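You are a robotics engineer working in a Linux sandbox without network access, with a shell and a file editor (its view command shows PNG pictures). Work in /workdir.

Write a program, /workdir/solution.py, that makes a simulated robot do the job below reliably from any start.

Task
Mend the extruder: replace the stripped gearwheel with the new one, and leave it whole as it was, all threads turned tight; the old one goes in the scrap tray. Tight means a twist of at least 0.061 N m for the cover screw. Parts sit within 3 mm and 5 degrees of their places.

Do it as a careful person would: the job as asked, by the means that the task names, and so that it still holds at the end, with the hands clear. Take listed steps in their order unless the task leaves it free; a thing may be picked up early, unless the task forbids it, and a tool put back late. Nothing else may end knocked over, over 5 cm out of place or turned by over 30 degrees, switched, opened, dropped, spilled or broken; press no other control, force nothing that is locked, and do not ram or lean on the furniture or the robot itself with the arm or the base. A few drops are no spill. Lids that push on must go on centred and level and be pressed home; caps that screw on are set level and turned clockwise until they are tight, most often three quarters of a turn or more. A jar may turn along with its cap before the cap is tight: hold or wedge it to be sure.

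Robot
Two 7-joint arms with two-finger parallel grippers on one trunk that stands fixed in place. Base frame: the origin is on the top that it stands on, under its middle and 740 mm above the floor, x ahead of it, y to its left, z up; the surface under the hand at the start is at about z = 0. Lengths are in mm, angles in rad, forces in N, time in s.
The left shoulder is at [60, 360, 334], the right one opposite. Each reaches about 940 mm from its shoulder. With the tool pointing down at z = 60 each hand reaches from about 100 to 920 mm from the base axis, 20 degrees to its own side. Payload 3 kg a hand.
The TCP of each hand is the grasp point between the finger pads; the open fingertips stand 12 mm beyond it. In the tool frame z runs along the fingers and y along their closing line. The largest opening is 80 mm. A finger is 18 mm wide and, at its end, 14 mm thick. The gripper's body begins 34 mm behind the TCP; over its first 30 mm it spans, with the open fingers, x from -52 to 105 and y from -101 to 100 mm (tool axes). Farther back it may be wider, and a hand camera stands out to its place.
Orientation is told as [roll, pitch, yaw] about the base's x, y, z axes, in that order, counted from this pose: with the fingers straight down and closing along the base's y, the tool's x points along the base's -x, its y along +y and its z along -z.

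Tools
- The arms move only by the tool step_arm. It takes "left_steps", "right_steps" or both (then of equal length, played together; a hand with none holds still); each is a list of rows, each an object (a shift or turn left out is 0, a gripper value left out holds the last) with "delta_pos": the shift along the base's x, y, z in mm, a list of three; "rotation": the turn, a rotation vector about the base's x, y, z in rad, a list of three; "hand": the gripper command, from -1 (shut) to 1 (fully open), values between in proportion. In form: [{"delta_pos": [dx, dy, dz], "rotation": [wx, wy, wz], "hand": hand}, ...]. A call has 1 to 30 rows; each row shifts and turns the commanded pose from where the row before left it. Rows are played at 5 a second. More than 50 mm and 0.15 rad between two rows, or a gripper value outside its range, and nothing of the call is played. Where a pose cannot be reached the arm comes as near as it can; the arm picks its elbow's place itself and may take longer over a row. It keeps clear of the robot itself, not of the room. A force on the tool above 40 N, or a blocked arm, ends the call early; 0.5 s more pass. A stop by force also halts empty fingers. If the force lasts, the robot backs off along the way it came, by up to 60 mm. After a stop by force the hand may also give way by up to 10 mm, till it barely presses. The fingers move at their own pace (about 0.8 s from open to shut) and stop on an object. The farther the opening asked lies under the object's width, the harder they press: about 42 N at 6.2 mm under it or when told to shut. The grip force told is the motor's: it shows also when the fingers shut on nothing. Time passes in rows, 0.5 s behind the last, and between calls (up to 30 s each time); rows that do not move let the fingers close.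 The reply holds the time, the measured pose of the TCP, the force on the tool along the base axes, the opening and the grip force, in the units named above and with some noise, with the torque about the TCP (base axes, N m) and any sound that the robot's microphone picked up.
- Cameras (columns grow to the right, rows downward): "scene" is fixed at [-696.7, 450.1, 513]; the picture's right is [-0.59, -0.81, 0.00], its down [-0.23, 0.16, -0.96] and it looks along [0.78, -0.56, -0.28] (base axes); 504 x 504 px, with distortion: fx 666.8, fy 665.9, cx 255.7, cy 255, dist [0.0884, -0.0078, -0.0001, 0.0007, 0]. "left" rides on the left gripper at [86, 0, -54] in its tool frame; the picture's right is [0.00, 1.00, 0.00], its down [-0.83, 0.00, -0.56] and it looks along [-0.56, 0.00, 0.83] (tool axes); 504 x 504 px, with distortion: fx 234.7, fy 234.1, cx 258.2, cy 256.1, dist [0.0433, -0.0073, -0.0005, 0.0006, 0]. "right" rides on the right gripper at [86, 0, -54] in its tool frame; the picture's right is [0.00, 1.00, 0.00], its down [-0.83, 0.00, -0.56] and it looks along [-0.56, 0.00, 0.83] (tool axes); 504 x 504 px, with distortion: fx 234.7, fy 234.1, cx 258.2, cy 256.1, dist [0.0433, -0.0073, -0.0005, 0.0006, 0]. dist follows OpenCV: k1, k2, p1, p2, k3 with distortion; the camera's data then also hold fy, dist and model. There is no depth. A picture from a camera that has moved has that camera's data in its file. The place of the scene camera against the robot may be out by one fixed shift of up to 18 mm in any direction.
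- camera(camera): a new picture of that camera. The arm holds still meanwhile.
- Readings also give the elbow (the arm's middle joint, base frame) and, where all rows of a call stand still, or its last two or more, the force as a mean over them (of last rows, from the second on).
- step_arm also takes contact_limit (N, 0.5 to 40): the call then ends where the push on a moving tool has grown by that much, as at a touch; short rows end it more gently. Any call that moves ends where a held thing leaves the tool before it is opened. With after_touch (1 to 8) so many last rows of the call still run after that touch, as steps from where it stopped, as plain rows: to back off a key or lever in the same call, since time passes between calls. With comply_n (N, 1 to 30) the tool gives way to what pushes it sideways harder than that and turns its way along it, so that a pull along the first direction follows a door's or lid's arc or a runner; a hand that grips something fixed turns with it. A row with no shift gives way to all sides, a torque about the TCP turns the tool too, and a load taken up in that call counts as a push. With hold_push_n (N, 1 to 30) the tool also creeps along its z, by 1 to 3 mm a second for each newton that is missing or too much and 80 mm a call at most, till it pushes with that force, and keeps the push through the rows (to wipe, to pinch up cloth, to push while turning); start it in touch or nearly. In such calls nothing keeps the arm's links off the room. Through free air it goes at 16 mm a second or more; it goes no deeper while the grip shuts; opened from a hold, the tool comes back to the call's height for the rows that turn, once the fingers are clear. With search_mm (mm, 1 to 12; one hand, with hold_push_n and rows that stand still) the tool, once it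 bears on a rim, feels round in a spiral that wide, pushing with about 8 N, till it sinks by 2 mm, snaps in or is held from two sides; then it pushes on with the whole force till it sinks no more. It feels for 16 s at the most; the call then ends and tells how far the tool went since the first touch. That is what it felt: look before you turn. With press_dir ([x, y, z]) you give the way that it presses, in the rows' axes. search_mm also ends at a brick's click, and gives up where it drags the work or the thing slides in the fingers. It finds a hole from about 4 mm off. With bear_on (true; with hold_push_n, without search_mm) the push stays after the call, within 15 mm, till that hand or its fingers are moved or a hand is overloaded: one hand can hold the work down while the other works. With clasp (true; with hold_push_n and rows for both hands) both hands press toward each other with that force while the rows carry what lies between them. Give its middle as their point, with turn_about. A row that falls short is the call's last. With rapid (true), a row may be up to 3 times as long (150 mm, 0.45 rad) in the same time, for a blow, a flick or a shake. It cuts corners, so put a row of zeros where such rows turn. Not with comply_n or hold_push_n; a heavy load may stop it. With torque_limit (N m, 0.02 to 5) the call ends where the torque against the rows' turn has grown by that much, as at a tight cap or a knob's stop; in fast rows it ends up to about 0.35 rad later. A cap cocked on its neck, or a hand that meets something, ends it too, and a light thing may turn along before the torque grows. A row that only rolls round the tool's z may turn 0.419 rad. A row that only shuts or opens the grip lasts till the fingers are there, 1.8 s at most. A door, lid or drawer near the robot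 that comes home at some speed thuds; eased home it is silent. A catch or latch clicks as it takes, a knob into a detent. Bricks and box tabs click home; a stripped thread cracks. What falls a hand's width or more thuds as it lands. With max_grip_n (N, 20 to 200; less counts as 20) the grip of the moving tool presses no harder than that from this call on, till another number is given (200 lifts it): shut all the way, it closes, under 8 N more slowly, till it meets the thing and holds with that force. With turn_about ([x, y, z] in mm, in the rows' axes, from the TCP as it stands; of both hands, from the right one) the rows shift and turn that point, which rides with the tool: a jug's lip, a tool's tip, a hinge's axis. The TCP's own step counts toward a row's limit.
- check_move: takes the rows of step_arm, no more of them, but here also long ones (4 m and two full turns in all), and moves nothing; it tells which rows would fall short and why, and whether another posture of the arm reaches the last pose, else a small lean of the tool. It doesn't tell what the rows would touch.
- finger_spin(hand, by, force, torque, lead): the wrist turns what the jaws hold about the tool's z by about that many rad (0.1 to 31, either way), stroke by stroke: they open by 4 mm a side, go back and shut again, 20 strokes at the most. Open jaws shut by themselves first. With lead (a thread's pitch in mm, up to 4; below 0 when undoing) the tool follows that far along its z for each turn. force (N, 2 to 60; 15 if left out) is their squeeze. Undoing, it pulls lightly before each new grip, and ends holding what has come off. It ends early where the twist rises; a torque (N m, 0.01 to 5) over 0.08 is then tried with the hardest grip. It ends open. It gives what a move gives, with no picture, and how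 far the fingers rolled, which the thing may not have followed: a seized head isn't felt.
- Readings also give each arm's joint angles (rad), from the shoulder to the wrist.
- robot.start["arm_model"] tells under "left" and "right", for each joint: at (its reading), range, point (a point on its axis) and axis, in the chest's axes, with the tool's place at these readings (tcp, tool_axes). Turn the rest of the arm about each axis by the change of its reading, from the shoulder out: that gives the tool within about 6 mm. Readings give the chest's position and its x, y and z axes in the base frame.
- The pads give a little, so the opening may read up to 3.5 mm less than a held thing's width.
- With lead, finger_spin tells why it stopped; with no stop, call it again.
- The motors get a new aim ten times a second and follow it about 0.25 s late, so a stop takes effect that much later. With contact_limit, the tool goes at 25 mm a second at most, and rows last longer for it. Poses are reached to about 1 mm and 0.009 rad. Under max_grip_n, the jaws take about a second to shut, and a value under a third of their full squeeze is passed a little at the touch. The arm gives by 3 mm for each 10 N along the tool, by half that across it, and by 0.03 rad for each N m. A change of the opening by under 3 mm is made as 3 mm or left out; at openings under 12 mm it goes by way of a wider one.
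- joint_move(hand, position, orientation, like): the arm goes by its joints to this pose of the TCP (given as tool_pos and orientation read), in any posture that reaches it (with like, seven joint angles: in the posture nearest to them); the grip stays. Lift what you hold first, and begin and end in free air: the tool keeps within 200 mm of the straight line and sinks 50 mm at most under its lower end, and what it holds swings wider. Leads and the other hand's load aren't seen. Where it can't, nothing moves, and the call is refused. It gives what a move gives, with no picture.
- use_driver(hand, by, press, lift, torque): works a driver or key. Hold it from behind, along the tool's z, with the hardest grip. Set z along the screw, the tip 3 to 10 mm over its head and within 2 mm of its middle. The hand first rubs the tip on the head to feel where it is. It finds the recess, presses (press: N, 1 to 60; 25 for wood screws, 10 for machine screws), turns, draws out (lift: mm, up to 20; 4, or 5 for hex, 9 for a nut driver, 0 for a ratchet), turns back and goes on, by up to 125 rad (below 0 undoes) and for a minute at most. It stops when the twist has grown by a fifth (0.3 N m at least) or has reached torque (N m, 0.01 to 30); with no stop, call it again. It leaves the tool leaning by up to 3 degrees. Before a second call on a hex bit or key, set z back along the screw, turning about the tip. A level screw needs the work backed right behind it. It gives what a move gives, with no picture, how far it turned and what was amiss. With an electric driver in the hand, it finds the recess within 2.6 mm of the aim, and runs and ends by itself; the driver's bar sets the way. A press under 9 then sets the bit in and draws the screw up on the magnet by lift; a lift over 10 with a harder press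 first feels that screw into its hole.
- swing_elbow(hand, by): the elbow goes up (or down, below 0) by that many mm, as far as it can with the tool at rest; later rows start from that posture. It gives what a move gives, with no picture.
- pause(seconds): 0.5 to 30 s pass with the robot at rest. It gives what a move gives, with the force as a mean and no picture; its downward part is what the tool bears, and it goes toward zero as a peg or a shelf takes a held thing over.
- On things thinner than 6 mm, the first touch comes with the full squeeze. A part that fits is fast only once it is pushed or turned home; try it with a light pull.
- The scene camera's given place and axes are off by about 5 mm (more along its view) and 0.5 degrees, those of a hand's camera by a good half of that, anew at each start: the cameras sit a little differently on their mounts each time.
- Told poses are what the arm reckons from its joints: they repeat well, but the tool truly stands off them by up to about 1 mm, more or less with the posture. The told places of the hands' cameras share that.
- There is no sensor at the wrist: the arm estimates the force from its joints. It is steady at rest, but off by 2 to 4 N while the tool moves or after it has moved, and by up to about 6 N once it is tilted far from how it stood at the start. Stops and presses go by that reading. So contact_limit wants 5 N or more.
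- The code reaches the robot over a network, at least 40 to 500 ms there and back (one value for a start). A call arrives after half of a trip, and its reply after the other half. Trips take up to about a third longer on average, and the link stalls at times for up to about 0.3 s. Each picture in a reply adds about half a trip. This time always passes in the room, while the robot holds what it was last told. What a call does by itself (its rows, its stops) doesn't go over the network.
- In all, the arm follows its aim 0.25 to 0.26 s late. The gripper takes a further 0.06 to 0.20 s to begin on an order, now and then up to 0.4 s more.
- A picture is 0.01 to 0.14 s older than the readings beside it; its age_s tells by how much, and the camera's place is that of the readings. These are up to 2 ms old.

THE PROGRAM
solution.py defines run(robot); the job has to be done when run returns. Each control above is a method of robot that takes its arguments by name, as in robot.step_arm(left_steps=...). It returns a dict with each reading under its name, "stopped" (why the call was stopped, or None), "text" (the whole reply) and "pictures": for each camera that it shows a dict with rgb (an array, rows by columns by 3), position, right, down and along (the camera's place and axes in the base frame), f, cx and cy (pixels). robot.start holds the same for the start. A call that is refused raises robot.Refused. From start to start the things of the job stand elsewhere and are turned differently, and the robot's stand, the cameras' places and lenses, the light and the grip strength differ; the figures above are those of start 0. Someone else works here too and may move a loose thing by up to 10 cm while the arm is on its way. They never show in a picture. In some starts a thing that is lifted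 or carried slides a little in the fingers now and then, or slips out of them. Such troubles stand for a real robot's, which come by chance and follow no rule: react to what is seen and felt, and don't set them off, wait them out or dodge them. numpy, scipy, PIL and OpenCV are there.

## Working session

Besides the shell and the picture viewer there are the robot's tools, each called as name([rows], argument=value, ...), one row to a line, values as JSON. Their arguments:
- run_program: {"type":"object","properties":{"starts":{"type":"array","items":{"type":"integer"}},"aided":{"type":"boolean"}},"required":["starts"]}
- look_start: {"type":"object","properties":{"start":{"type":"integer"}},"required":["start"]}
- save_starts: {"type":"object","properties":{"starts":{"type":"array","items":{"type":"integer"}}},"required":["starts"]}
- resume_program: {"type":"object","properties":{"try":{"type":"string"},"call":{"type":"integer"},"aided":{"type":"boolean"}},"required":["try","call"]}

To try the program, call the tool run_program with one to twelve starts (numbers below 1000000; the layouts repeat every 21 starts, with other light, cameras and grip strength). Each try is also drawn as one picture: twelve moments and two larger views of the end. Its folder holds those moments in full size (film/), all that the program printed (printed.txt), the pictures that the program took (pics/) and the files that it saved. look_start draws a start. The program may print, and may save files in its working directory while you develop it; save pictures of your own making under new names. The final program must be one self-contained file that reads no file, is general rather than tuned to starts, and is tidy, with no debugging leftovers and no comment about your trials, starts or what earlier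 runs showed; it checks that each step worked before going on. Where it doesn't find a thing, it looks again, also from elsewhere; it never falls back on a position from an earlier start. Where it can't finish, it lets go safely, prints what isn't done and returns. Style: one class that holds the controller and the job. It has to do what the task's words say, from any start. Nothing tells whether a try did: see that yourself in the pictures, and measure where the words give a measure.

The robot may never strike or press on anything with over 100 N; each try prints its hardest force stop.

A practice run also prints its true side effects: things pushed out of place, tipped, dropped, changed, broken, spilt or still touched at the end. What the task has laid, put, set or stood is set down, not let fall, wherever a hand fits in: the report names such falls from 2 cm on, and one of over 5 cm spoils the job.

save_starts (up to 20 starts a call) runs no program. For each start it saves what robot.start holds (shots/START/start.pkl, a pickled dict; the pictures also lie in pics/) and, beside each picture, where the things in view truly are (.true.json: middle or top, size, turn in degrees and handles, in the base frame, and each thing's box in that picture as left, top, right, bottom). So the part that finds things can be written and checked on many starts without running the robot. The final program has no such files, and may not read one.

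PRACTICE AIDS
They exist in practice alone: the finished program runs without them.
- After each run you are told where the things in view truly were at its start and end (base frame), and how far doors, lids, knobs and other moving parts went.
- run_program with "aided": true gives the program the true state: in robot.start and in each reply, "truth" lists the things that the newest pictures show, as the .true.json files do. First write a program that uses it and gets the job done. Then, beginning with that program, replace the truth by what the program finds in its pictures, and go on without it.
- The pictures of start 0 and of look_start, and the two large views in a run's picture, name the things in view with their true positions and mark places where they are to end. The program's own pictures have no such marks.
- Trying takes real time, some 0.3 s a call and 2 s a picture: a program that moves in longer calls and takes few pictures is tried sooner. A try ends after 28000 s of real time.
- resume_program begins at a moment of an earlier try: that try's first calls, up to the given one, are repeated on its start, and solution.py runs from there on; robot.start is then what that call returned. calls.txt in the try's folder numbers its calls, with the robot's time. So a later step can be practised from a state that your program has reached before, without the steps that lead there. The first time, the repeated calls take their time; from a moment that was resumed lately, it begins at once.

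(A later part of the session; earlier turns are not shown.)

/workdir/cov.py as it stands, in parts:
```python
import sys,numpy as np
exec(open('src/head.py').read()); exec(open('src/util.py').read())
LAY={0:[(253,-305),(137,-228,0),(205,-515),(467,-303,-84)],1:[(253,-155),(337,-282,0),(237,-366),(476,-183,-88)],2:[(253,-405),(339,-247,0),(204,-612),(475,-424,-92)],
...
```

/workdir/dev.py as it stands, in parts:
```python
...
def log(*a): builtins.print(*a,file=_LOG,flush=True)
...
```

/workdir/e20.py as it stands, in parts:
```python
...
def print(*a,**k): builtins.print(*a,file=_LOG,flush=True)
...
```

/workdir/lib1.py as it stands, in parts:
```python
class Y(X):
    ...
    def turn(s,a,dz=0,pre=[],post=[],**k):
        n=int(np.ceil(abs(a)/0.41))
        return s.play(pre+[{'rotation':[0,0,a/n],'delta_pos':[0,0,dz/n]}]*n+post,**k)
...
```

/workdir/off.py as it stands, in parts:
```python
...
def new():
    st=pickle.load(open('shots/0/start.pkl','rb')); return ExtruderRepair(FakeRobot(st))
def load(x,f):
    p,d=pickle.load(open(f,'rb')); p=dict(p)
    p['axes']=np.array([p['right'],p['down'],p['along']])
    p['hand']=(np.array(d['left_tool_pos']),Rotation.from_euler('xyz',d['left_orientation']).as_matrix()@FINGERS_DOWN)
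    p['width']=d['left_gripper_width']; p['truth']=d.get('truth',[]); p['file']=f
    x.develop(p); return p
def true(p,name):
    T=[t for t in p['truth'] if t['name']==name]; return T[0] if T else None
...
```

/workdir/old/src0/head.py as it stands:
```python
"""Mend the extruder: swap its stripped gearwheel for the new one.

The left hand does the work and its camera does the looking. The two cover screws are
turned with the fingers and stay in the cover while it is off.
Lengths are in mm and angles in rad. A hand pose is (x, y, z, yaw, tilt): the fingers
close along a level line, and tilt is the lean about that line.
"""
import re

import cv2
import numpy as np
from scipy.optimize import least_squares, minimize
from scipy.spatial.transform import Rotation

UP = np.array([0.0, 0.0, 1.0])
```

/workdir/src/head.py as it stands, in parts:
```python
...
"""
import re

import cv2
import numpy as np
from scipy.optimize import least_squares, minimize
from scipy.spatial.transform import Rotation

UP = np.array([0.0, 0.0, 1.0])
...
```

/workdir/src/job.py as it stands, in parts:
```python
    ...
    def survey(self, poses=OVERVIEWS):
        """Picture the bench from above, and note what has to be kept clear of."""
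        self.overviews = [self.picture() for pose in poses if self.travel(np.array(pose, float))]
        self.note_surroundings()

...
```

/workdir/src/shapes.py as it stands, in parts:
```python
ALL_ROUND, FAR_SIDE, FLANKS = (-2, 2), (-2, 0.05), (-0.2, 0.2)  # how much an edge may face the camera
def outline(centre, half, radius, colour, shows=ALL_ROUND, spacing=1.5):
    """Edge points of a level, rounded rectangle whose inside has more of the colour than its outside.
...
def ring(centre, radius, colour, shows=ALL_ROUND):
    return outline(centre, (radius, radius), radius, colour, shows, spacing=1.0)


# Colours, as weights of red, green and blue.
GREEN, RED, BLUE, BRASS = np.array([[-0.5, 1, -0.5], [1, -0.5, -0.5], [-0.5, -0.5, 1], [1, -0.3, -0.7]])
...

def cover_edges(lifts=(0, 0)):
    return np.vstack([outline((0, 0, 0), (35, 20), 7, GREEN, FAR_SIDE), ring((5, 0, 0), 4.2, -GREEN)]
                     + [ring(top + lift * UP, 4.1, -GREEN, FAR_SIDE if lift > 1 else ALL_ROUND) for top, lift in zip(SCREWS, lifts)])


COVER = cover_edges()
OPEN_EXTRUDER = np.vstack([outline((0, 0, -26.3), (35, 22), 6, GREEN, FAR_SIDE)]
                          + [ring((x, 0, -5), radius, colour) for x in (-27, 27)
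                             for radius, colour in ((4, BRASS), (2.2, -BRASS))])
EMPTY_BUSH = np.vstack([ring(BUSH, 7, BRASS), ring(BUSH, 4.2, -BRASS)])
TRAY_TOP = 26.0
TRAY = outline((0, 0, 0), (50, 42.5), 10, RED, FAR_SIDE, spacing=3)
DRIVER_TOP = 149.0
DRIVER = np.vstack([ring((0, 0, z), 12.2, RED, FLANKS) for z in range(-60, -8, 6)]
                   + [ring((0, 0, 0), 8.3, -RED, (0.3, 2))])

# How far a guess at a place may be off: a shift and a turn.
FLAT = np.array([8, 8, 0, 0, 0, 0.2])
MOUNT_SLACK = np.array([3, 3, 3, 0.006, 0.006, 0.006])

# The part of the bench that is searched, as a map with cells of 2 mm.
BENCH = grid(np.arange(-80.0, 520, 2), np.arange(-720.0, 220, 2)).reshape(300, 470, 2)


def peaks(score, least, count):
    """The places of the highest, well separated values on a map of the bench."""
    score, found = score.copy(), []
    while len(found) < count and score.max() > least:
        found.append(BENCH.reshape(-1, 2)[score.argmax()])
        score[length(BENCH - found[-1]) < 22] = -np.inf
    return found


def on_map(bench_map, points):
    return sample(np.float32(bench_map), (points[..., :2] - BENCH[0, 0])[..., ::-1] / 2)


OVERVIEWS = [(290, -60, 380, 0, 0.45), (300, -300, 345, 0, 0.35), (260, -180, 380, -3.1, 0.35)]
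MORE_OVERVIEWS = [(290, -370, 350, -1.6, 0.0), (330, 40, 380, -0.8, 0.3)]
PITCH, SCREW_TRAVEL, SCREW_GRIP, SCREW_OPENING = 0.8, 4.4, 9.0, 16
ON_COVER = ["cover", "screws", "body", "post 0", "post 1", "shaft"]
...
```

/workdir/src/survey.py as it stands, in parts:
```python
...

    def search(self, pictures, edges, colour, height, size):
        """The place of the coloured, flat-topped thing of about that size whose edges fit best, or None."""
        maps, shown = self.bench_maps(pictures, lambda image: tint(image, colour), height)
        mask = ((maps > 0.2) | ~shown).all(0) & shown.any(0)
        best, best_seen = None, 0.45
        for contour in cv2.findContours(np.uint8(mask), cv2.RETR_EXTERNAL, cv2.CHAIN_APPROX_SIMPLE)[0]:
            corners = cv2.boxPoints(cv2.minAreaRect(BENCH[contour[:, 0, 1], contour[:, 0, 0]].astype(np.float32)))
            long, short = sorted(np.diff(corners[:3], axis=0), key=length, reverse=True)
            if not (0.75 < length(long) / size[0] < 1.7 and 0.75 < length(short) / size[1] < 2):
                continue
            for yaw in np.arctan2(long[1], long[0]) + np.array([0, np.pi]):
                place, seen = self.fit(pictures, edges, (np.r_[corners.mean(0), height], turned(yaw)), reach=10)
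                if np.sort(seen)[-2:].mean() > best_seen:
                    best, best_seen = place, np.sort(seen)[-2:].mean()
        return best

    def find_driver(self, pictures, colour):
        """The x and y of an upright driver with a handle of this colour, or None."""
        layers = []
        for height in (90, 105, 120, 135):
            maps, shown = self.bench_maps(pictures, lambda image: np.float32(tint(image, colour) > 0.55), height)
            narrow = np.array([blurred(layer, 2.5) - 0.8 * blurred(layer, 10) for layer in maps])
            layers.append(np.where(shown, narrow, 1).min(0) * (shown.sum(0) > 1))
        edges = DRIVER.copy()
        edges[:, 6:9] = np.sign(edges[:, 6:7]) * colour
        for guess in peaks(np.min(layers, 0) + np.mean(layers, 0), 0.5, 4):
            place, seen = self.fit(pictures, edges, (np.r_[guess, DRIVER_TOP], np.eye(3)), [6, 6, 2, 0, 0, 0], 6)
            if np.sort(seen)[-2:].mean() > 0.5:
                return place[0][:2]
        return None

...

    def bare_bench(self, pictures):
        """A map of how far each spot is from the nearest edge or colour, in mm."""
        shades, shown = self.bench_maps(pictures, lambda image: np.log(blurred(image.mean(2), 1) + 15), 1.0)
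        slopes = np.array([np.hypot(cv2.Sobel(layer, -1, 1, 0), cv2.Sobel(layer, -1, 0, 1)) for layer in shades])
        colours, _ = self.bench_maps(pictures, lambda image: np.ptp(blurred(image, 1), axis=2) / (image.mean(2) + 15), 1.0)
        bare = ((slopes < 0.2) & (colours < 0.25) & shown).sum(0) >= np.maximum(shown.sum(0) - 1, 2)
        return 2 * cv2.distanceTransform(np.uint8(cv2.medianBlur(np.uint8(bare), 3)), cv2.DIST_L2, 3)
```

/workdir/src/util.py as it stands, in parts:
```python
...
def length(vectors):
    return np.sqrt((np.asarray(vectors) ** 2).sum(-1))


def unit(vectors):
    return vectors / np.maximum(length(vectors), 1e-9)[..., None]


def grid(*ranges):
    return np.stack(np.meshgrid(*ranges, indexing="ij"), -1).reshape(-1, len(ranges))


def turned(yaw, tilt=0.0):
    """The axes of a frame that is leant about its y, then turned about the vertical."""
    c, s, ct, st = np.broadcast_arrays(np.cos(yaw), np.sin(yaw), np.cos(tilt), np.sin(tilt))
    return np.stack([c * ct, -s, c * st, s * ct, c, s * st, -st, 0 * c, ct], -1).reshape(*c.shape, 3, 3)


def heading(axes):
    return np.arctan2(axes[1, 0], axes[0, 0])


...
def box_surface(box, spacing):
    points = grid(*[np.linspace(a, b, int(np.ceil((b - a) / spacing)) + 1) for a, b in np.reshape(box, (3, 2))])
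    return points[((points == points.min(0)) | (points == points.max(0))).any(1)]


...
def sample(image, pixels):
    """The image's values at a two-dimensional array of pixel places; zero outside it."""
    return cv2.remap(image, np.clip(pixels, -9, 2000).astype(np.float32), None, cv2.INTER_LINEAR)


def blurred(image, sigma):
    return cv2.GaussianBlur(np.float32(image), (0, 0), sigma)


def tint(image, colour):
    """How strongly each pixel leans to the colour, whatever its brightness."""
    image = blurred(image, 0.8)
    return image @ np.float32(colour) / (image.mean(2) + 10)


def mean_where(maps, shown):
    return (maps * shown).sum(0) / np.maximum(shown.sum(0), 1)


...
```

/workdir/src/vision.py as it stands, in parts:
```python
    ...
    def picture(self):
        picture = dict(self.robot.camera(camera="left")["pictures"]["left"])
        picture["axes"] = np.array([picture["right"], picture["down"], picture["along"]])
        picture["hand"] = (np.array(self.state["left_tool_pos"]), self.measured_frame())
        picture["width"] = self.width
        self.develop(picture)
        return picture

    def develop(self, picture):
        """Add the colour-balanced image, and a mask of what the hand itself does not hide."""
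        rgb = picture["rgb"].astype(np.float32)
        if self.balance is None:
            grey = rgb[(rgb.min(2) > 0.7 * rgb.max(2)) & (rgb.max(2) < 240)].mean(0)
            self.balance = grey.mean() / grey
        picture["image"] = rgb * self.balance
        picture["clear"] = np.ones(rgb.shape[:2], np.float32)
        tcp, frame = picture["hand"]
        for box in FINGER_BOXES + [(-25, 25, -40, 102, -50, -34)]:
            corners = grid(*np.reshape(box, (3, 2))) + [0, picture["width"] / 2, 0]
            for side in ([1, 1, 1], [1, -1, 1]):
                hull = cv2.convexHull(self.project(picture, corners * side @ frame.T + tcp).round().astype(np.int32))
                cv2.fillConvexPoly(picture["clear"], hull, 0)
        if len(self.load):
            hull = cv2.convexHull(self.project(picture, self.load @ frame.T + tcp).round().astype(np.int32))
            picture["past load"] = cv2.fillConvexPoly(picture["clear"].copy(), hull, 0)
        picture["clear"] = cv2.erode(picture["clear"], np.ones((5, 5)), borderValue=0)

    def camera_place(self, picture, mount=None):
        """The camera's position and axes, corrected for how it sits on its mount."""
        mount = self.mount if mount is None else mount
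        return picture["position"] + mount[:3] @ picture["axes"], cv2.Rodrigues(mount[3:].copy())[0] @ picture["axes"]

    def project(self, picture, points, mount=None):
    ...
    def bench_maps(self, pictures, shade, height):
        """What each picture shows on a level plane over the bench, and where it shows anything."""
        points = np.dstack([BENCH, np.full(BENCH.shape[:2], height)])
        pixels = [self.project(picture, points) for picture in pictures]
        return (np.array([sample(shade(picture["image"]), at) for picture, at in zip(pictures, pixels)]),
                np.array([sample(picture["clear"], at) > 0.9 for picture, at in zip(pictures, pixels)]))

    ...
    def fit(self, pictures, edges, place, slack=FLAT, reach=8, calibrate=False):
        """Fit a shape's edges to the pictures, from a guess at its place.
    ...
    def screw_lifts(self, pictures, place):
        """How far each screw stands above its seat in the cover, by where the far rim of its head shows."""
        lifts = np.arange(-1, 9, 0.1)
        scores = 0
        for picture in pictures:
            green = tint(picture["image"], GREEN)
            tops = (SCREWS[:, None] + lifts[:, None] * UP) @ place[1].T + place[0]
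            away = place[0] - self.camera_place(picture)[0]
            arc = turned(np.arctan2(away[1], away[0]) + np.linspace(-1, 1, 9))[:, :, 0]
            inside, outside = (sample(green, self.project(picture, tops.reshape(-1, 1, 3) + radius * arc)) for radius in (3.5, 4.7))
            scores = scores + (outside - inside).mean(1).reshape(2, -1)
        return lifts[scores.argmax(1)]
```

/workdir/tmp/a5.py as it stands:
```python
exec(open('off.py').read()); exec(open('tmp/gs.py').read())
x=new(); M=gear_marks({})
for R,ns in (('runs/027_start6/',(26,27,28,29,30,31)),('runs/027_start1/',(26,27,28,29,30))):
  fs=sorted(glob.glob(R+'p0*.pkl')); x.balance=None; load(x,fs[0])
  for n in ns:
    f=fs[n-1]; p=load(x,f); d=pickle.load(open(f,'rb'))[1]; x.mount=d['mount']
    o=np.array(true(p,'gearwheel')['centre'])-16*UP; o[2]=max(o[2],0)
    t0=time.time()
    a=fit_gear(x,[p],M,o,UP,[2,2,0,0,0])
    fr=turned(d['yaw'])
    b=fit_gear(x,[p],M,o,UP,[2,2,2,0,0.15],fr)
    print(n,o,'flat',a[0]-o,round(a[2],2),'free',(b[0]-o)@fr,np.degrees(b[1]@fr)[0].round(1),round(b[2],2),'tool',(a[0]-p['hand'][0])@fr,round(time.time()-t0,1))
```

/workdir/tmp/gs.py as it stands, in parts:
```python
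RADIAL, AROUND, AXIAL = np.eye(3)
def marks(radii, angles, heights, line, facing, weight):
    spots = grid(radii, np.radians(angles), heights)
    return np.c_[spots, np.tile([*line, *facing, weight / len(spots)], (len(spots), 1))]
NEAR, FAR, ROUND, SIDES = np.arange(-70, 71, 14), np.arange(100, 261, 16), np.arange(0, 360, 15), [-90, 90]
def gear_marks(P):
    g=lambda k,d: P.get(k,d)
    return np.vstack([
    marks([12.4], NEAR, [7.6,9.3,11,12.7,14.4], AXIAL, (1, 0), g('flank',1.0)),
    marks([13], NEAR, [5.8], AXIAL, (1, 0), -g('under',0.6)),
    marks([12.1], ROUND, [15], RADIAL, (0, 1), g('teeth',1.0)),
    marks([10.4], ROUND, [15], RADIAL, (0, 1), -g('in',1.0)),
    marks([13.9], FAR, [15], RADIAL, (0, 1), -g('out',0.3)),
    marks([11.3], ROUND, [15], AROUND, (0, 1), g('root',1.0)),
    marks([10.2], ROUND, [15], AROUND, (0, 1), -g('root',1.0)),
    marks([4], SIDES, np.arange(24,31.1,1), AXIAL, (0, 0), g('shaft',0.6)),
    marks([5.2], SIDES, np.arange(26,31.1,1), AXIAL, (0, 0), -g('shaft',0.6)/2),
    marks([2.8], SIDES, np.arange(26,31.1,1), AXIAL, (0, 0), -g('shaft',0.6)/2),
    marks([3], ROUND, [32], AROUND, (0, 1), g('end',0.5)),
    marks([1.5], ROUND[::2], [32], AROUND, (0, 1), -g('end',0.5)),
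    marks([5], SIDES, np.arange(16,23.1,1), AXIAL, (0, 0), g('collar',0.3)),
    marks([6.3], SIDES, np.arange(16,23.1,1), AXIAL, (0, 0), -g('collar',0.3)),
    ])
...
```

```bash
cd /workdir; python3 - <<'EOF'
s=open('tmp/gs.py').read()
a=s.index("    marks([12.4]"); b=s.index("    ])")
s=s[:a]+'''    marks([13], NEAR, [7.4,9.2,11,12.8,14.6], AXIAL, (1, 0), g('flank',1.0)),
    marks([13.6], NEAR, [5.4], AXIAL, (1, 0), -g('under',0.6)),
    marks([12.8], ROUND, [15], RADIAL, (0, 1), g('teeth',1.0)),
    marks([11], ROUND, [15], RADIAL, (0, 1), -g('in',1.0)),
    marks([14.7], FAR, [15], RADIAL, (0, 1), -g('out',0.3)),
    marks([11.9], ROUND, [15], AROUND, (0, 1), g('root',1.0)),
    marks([10.5], ROUND, [15], AROUND, (0, 1), -g('root',1.0)),
    marks([3.95], SIDES, np.arange(24,31.1,1), AXIAL, (0, 0), g('shaft',0.6)),
    marks([5.3], SIDES, np.arange(26,31.1,1), AXIAL, (0, 0), -g('shaft',0.6)),
    marks([3], ROUND, [31.8], AROUND, (0, 1), g('end',0.5)),
    marks([1.5], ROUND[::2], [31.8], AROUND, (0, 1), -g('end',0.5)),
    marks([4.85], SIDES, np.arange(16,23.1,1), AXIAL, (0, 0), g('collar',0.3)),
    marks([6.3], SIDES, np.arange(16,23.1,1), AXIAL, (0, 0), -g('collar',0.3)),
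    marks([4.2], NEAR, [23], AROUND, (1, 0), g('step',0.2)),
    marks([4], NEAR, [25.5], AROUND, (1, 0), -g('step',0.2)),
'''+s[b:]
open('tmp/gs.py','w').write(s)
s=open('tmp/a5.py').read()
s=s.replace("o[2]=max(o[2],0)","o[2]=max(o[2],0)\n    if d['held'] is not None: o[2]=p['hand'][0][2]+d['held'][0][2]*-1")
open('tmp/a5.py','w').write(s)
EOF
python3 tmp/a5.py
```

```text
26 [ 318. -357.    0.] flat [-0.05  0.56  0.  ] 1.87 free [ 0.48 -0.33 -0.22] -0.0 1.87 tool [-39.79  -0.61 -47.  ] 1.1
27 [ 318. -357.    0.] flat [0.06 0.17 0.  ] 2.06 free [ 0.49 -0.12  0.42] -1.8 2.12 tool [ -9.24  -1.02 -72.8 ] 1.1
28 [ 318. -357.    0.] flat [0.23 0.27 0.  ] 2.15 free [ 2.    0.29 -1.34] -0.1 2.31 tool [ -0.08   0.77 -38.2 ] 1.1
29 [ 318. -357.    0.] flat [0.5 0.5 0. ] 2.12 free [ 2.19  0.25 -0.54] -1.6 2.28 tool [  0.32   0.52 -20.8 ] 1.0
30 [ 318.  -357.    17.4] flat [1.22 0.18 0.  ] 2.24 free [ 1.45 -0.31  0.1 ] -1.3 2.29 tool [  0.99  -0.54 -20.9 ] 1.0
31 [ 253.  -210.    82.2] flat [ 0.45 -0.27  0.  ] 1.78 free [ 1.33  0.47 -0.31] -1.8 1.86 tool [  0.17   0.15 -20.9 ] 1.0
26 [ 337. -282.    0.] flat [-0.27  0.25  0.  ] 1.67 free [0.23 0.06 0.23] 0.2 1.68 tool [-41.22  -0.85 -77.9 ] 1.0
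27 [ 337. -282.    0.] flat [-0.66  0.32  0.  ] 2.36 free [0.54 0.23 0.81] -1.2 2.4 tool [ -9.67  -0.78 -72.7 ] 1.1
28 [ 337. -282.    0.] flat [ 0.32 -0.37  0.  ] 2.3 free [ 1.42 -0.27 -0.51] -1.2 2.43 tool [  0.52   0.09 -38.1 ] 1.0
29 [ 337. -282.    0.] flat [ 0.31 -0.31  0.  ] 2.12 free [ 1.8  -0.18 -0.66] -1.2 2.28 tool [  0.49  -0.18 -20.4 ] 1.0
30 [ 337.  -282.    17.8] flat [ 0.55 -0.47  0.  ] 2.04 free [ 2.06 -0.28 -0.9 ] 0.1 2.2 tool [  0.54  -0.23 -20.4 ] 1.0
```

```bash
cd /workdir; cp -r src old/src_027; python3 - <<'EOF'
s=open('src/shapes.py').read()
a=s.index("# Colours, as weights")
s=s[:a]+'''def cover_edges(lifts=(0, 0)):
    """The edges of the cover, with its screws standing so far above their seats."""
    heads = [ring(top + lift * UP, 4.1, -GREEN, FAR_SIDE if lift > 1 else ALL_ROUND) for top, lift in zip(SCREWS, lifts)]
    return np.vstack([outline((0, 0, 0), (35, 20), 7, GREEN, FAR_SIDE), ring((5, 0, 0), 4.2, -GREEN), *heads])


def marks(radius, angles, heights, line, facing, weight):
    """Spots on a gearwheel where a line shows or, with a weight below zero, where none does.

    A row holds radius, angle from the camera's side and height, the line's direction, from where it is
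    seen (outward, along the axis, from anywhere), and its weight.
    """
    spots = grid([radius], np.radians(angles), heights)
    return np.c_[spots, np.tile([*line, *facing, weight / len(spots)], (len(spots), 1))]


def gear_marks():
    outward, around, axial = np.eye(3)
    near, far, whole, sides = np.arange(-70, 71, 14), np.arange(100, 261, 16), np.arange(0, 360, 15), [-90, 90]
    rows = [marks(13, near, np.arange(7.4, 15, 1.8), axial, (1, 0, 0), 1),
            marks(4.85, sides, np.arange(16, 24), axial, (0, 1, 0.5), 0.3),
            marks(6.3, sides, np.arange(16, 24), axial, (0, 1, 0.5), -0.3),
            marks(4.2, near, [23], around, (0, 1, 0.5), 0.2), marks(4, near, [25.5], around, (0, 1, 0.5), -0.2)]
    for way, shaft, end in ((1, np.arange(24, 32), 31.8), (-1, np.arange(1, 7), 0)):
        face, facing, past_disc = [11 + 4 * way], (0, way, 0), (0, way, 0.6)
        rows += [marks(12.8, whole, face, outward, facing, 1), marks(11, whole, face, outward, facing, -1),
                 marks(11.9, whole, face, around, facing, 1), marks(10.5, whole, face, around, facing, -1),
                 marks(14.7, far, face, outward, facing, -0.3), marks(13.6, near, [11 - 5.6 * way], axial, (0, way, 0.15), -0.6),
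                 marks(3.95, sides, shaft, axial, past_disc, 0.6), marks(5.3, sides, shaft[2:], axial, past_disc, -0.6),
                 marks(3, whole, [end], around, facing, 0.5), marks(1.5, whole[::2], [end], around, facing, -0.5)]
    return np.vstack(rows)


def peaks(score, least, count):
    """The places of the highest, well separated values on a map of the bench."""
    score, found = score.copy(), []
    while len(found) < count and score.max() > least:
        found.append(BENCH.reshape(-1, 2)[score.argmax()])
        score[length(BENCH - found[-1]) < 22] = -np.inf
    return found


def on_map(bench_map, points):
    return sample(np.float32(bench_map), (points[..., :2] - BENCH[0, 0])[..., ::-1] / 2)


# Colours, as weights of red, green and blue.
GREEN, RED, BLUE, BRASS = np.array([[-0.5, 1, -0.5], [1, -0.5, -0.5], [-0.5, -0.5, 1], [1, -0.3, -0.7]])

# A thing with a flat, coloured top: its edges, its colour, and that top's height in its frame and size.
Shape = namedtuple("Shape", "edges colour top size")

# The extruder and its cover share a frame: x along them, from the pinion to the gearwheel, and the
# origin in the middle of the cover's top when it is on.
COVER_TOP, COVER_LEGS = 78.3, 15.3
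SCREWS = np.array([[-27.0, 0, 5], [27.0, 0, 5]])  # the tops of the tight screws
PITCH, SCREW_TRAVEL, SCREW_GRIP, SCREW_OPENING = 0.8, 4.4, 9.0, 16
BUSH = np.array([5.0, 0, -25.3])
COVER = Shape(cover_edges(), GREEN, 0, (70, 40))
COVER_POINTS = box_surface((-35, 35, -20, 20, -COVER_LEGS, 5), 8)
ON_COVER = ["cover", "screws", "body", "post 0", "post 1", "shaft"]
OPEN_EXTRUDER = Shape(np.vstack([outline((0, 0, -26.3), (35, 22), 6, GREEN, FAR_SIDE)]
                                + [ring((x, 0, -5), radius, colour) for x in (-27, 27)
                                   for radius, colour in ((4, BRASS), (2.2, -BRASS))]), GREEN, -26.3, (70, 44))
EMPTY_BUSH = np.vstack([ring(BUSH, 7, BRASS), ring(BUSH, 4.2, -BRASS)])
EMPTY_EXTRUDER = OPEN_EXTRUDER._replace(edges=np.vstack([OPEN_EXTRUDER.edges, EMPTY_BUSH]))

# A gearwheel's origin is the end of its short stub; the toothed disc lies 7 to 15 mm above it.
GEAR_MARKS = gear_marks()
GEAR_POINTS = np.vstack([outline((0, 0, z), (radius, radius), radius, UP, spacing=5)[:, :3]
                         for radius, z in ((4, 0), (13, 7), (13, 15), (4, 24), (4, 32))])
DISC_MIDDLE, GEAR_OPENING = 11.0, 37
GEAR_SEEN = 1.1  # the least score of a gearwheel that is really there

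TRAY_TOP, TRAY_DEPTH = 26.0, 22.0
TRAY = Shape(outline((0, 0, 0), (50, 42.5), 10, RED, FAR_SIDE, spacing=3), RED, 0, (100, 85))
DRIVER_TOP = 149.0
DRIVER = np.vstack([ring((0, 0, z), 12.2, RED, FLANKS) for z in range(-60, -8, 6)]
                   + [ring((0, 0, 0), 8.3, -RED, (0.3, 2))])

# How far a guess at a place may be off: a shift and a turn.
FLAT = np.array([8, 8, 0, 0, 0, 0.2])
MOUNT_SLACK = np.array([3, 3, 3, 0.006, 0.006, 0.006])

# The part of the bench that is searched, as a map with cells of 2 mm, and hand poses that overlook it.
BENCH = grid(np.arange(-80.0, 520, 2), np.arange(-720.0, 220, 2)).reshape(300, 470, 2)
OVERVIEWS = [(290, -60, 380, 0, 0.45), (300, -300, 345, 0, 0.35), (260, -180, 380, -3.1, 0.35)]
MORE_OVERVIEWS = [(290, -370, 350, -1.6, 0.0), (330, 40, 380, -0.8, 0.3)]
'''
open('src/shapes.py','w').write(s)
s=open('src/head.py').read()
s=s.replace("import re\n","import re\nfrom collections import namedtuple\n").replace("from scipy.optimize import least_squares, minimize\n","")
open('src/head.py','w').write(s)

s=open('src/vision.py').read()
a=s.index("        if len(self.load):"); b=s.index('        picture["clear"] = cv2.erode')
s=s[:a]+s[b:]
s=s.replace('''    def camera_place(self''','''    def past_load(self, picture):
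        """The picture without the part that the held thing hides."""
        tcp, frame = picture["hand"]
        clear = picture["clear"].copy()
        if len(self.load):
            hull = cv2.convexHull(self.project(picture, self.load @ frame.T + tcp).round().astype(np.int32))
            cv2.fillConvexPoly(clear, hull, 0)
        return {**picture, "clear": cv2.erode(clear, np.ones((5, 5)))}

    def camera_place(self''').replace("for radius in (3.5, 4.7)","for radius in (3.8, 5.0)")
open('src/vision.py','w').write(s)

s=open('src/survey.py').read()
a=s.index("    def search(self"); b=s.index("    def find_driver")
s=s[:a]+'''    def search(self, pictures, shape, height, like=None):
        """The place at this height where the shape's edges fit best, or None; like is about its heading."""
        maps, shown = self.bench_maps(pictures, lambda image: tint(image, shape.colour), height + shape.top)
        mask = ((maps > 0.2) | ~shown).all(0) & shown.any(0)
        best, best_seen = None, 0.5
        for contour in cv2.findContours(np.uint8(mask), cv2.RETR_EXTERNAL, cv2.CHAIN_APPROX_SIMPLE)[0]:
            corners = cv2.boxPoints(cv2.minAreaRect(BENCH[contour[:, 0, 1], contour[:, 0, 0]].astype(np.float32)))
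            long, short = sorted(np.diff(corners[:3], axis=0), key=length, reverse=True)
            if not (0.75 < length(long) / shape.size[0] < 1.7 and 0.75 < length(short) / shape.size[1] < 2):
                continue
            for yaw in np.arctan2(long[1], long[0]) + np.array([0, np.pi]):
                if like is None or np.cos(yaw - like) > 0:
                    place, seen = self.fit(pictures, shape.edges, (np.r_[corners.mean(0), height], turned(yaw)), reach=10)
                    if np.sort(seen)[-2:].mean() > best_seen:
                        best, best_seen = place, np.sort(seen)[-2:].mean()
        return best

'''+s[b:]
s=s.replace('''    def bare_bench(self''','''    def changes(self, before, after):
        """A map of how much each spot of the bench has changed between two sets of pictures from the same poses."""
        def detail(image):
            shade = np.log(image.mean(2) + 15)
            return blurred(shade, 0.8) - blurred(shade, 6)

        (old, shown), (new, also_shown) = (self.bench_maps(pictures, detail, DISC_MIDDLE) for pictures in (before, after))
        count = min(len(before), len(after))
        shown = shown[:count] & also_shown[:count]
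        return np.exp(mean_where(np.log([blurred(np.abs(a - b), 3) + 0.01 for a, b in zip(old, new)]), shown)) * (shown.sum(0) > 1)

    def bare_bench(self''')
open('src/survey.py','w').write(s)
EOF
cat > src/gear.py <<'EOF'

    # ------------------------------------------------------------------ seeing a gearwheel

    @staticmethod
    def line_map(picture, sigma):
        """For each pixel, the products of the shade's slopes, whatever the contrast there."""
        shade = np.log(blurred(picture["image"].mean(2), 0.5) + 12)
        x, y = cv2.Sobel(shade, -1, 1, 0, scale=1 / 8), cv2.Sobel(shade, -1, 0, 1, scale=1 / 8)
        contrast = 0.5 * (x * x + y * y + blurred(x * x + y * y, 2)) + 0.02 ** 2
        return blurred(np.dstack([x * x, 2 * x * y, y * y]) / contrast[..., None], sigma)

    def gear_scores(self, picture, lines, middles, axes):
        """How well the picture's lines agree with a gearwheel that has its disc at each middle, along each axis."""
        radius, angle, height = GEAR_MARKS[:, :3].T
        outward, around = turned(angle)[:, :, 0], turned(angle)[:, :, 1]
        view = unit(self.camera_place(picture)[0] - middles)
        rise = (view * axes).sum(1)[:, None]
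        front = unit(view - rise * axes)
        frames = np.stack([front, np.cross(axes, front), axes], 1)
        points = middles[:, None] + (radius[:, None] * outward + (height - DISC_MIDDLE)[:, None] * UP) @ frames
        ways = (GEAR_MARKS[:, 3:4] * outward + GEAR_MARKS[:, 4:5] * around + GEAR_MARKS[:, 5:6] * UP) @ frames
        pixels = self.project(picture, points)
        u, v = np.moveaxis(unit(self.project(picture, points + 0.3 * ways) - pixels), -1, 0)
        strength = (sample(lines, pixels) * np.stack([v * v, -u * v, u * u], -1)).sum(-1)
        facing = GEAR_MARKS[:, 6] * np.cos(angle) * np.sqrt(1.001 - rise ** 2) + GEAR_MARKS[:, 7] * rise + GEAR_MARKS[:, 8]
        return (strength * (3 * facing).clip(0, 1)) @ GEAR_MARKS[:, 9]

    def fit_gear(self, pictures, middles, axes, slack, frame=np.eye(3)):
        """Fit a gearwheel to the pictures, from guesses at its disc's middle and its axis. Returns its place and a score.

        slack tells how far the best guess may be off: a shift along the frame's axes, and a turn about them.
        """
        middles, axes = np.atleast_2d(middles, axes)
        guesses, changes, spread = np.arange(len(middles)), np.zeros((len(middles), 6)), 1.0
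        for sigma in (2.0, 1.3, 0.8, 0.5):
            maps = [self.line_map(picture, sigma) for picture in pictures]
            for _ in range(4):
                parents = self.random.integers(len(guesses), size=250)
                guesses = np.r_[guesses, guesses[parents]]
                changes = np.vstack([changes, changes[parents] + self.random.normal(0, spread, (250, 6)) * (np.array(slack) > 0)])
                shifts, turns = ((changes * slack).reshape(-1, 2, 3) @ frame.T).transpose(1, 0, 2)
                tried = middles[guesses] + shifts, Rotation.from_rotvec(turns).apply(axes[guesses])
                scores = np.mean([self.gear_scores(picture, lines, *tried) for picture, lines in zip(pictures, maps)], 0)
                best = np.argsort(0.02 * length(changes) ** 2 - scores)[:int(8 + 30 * spread)]
                guesses, changes, spread = guesses[best], changes[best], 0.78 * spread
        middle, axis = tried[0][best[0]], tried[1][best[0]]
        return (middle - DISC_MIDDLE * axis, turned(np.arctan2(axis[1], axis[0]), np.arccos(min(axis[2], 1)))), scores[best[0]]

    def gear_near(self, pictures, point):
        """The place and the score of the gearwheel that fits best near the point, however it lies."""
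        lies = np.vstack([grid([0], [0, np.pi]), grid(np.arange(14) * np.pi / 7, [0.6, 1.57, 2.2])])
        middles = point + grid(np.arange(-9, 10, 2.25), np.arange(-9, 10, 2.25), [0, 4.5, 9])
        pairs = grid(np.arange(len(middles)), np.arange(len(lies)))
        axes = turned(*lies.T)[:, :, 2]
        return self.fit_gear(pictures, middles[pairs[:, 0]], axes[pairs[:, 1]], [1.5, 1.5, 2, 0.15, 0.15, 0.15])

    def brownness(self, pictures, place):
        """How brown a gearwheel is: the stripped one is, the new one is grey."""
        points = grid([-8, 0, 8], [-8, 0, 8], [8, 14]) @ place[1].T + place[0]
        return np.median([sample(tint(picture["image"], BRASS), self.project(picture, points[None])) for picture in pictures])
EOF
cat > tmp/a9.py <<'EOF'
exec(open('off.py').read())
x=new()
for R,ns in (('runs/027_start6/',((26,27),(20,21),(24,),(22,),(23,))),('runs/027_start1/',((26,27),(20,21),(24,),(22,),(23,)))):
  fs=sorted(glob.glob(R+'p0*.pkl')); x.balance=None; load(x,fs[0])
  for n in ns:
    ps=[load(x,fs[i-1]) for i in n]; d=pickle.load(open(fs[n[0]-1],'rb'))[1]; x.mount=d['mount']
    o=np.array(true(ps[0],'gearwheel' if n[0]>25 else 'stripped gearwheel')['centre'])-16*UP
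    t0=time.time(); pl,sc=x.gear_near(ps,o+[4,-5,11]); 
    print(n,o,pl[0]-o,pl[1][:,2],round(sc,2),round(x.brownness(ps,pl),2),round(time.time()-t0,1),'false',[round(x.gear_near(ps,o+d)[1],2) for d in ([30,10,11],[-10,35,11])])
EOF
python3 tmp/a9.py
```

```text
(26, 27) [ 318. -357.    0.] [-0.58  0.89 -0.43] [ 0.03 -0.02  1.  ] 1.88 0.11 5.8 false [np.float64(0.36), np.float64(0.63)]
(20, 21) [ 253. -210.   46.] [ 0.66 -0.59 -0.55] [-0. -0.  1.] 1.65 0.47 4.9 false [np.float64(0.68), np.float64(0.8)]
(24,) [249. -55.   4.] [-0.34  1.79 -1.8 ] [-0.02 -0.02  1.  ] 1.96 0.45 2.5 false [np.float64(1.25), np.float64(1.34)]
(22,) [ 254. -210.   80.] [-0.14 -2.32 -0.67] [0.   0.01 1.  ] 1.85 0.37 2.2 false [np.float64(1.09), np.float64(1.17)]
(23,) [248. -55.  48.] [-0.41  3.24 -0.57] [ 0.01 -0.03  1.  ] 2.06 0.26 2.4 false [np.float64(1.22), np.float64(0.79)]
(26, 27) [ 337. -282.    0.] [-0.22  0.44  0.45] [-0.01 -0.01  1.  ] 2.06 0.04 4.3 false [np.float64(0.79), np.float64(0.41)]
(20, 21) [ 253. -160.   46.] [ 0.23 -1.09 -0.2 ] [-0.01  0.01  1.  ] 1.81 0.47 6.0 false [np.float64(0.8), np.float64(0.85)]
(24,) [248.  -6.   4.] [-0.29  0.12 -0.51] [ 0.   -0.01  1.  ] 2.23 0.36 2.4 false [np.float64(1.21), np.float64(1.13)]
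(22,) [ 252. -160.   79.] [ 0.28 -3.58  0.14] [0.01 0.02 1.  ] 1.73 0.36 2.5 false [np.float64(0.81), np.float64(1.42)]
(23,) [247.  -6.  48.] [-0.81  2.25 -0.57] [ 0.02 -0.03  1.  ] 2.19 0.27 2.2 false [np.float64(1.3), np.float64(0.99)]
```

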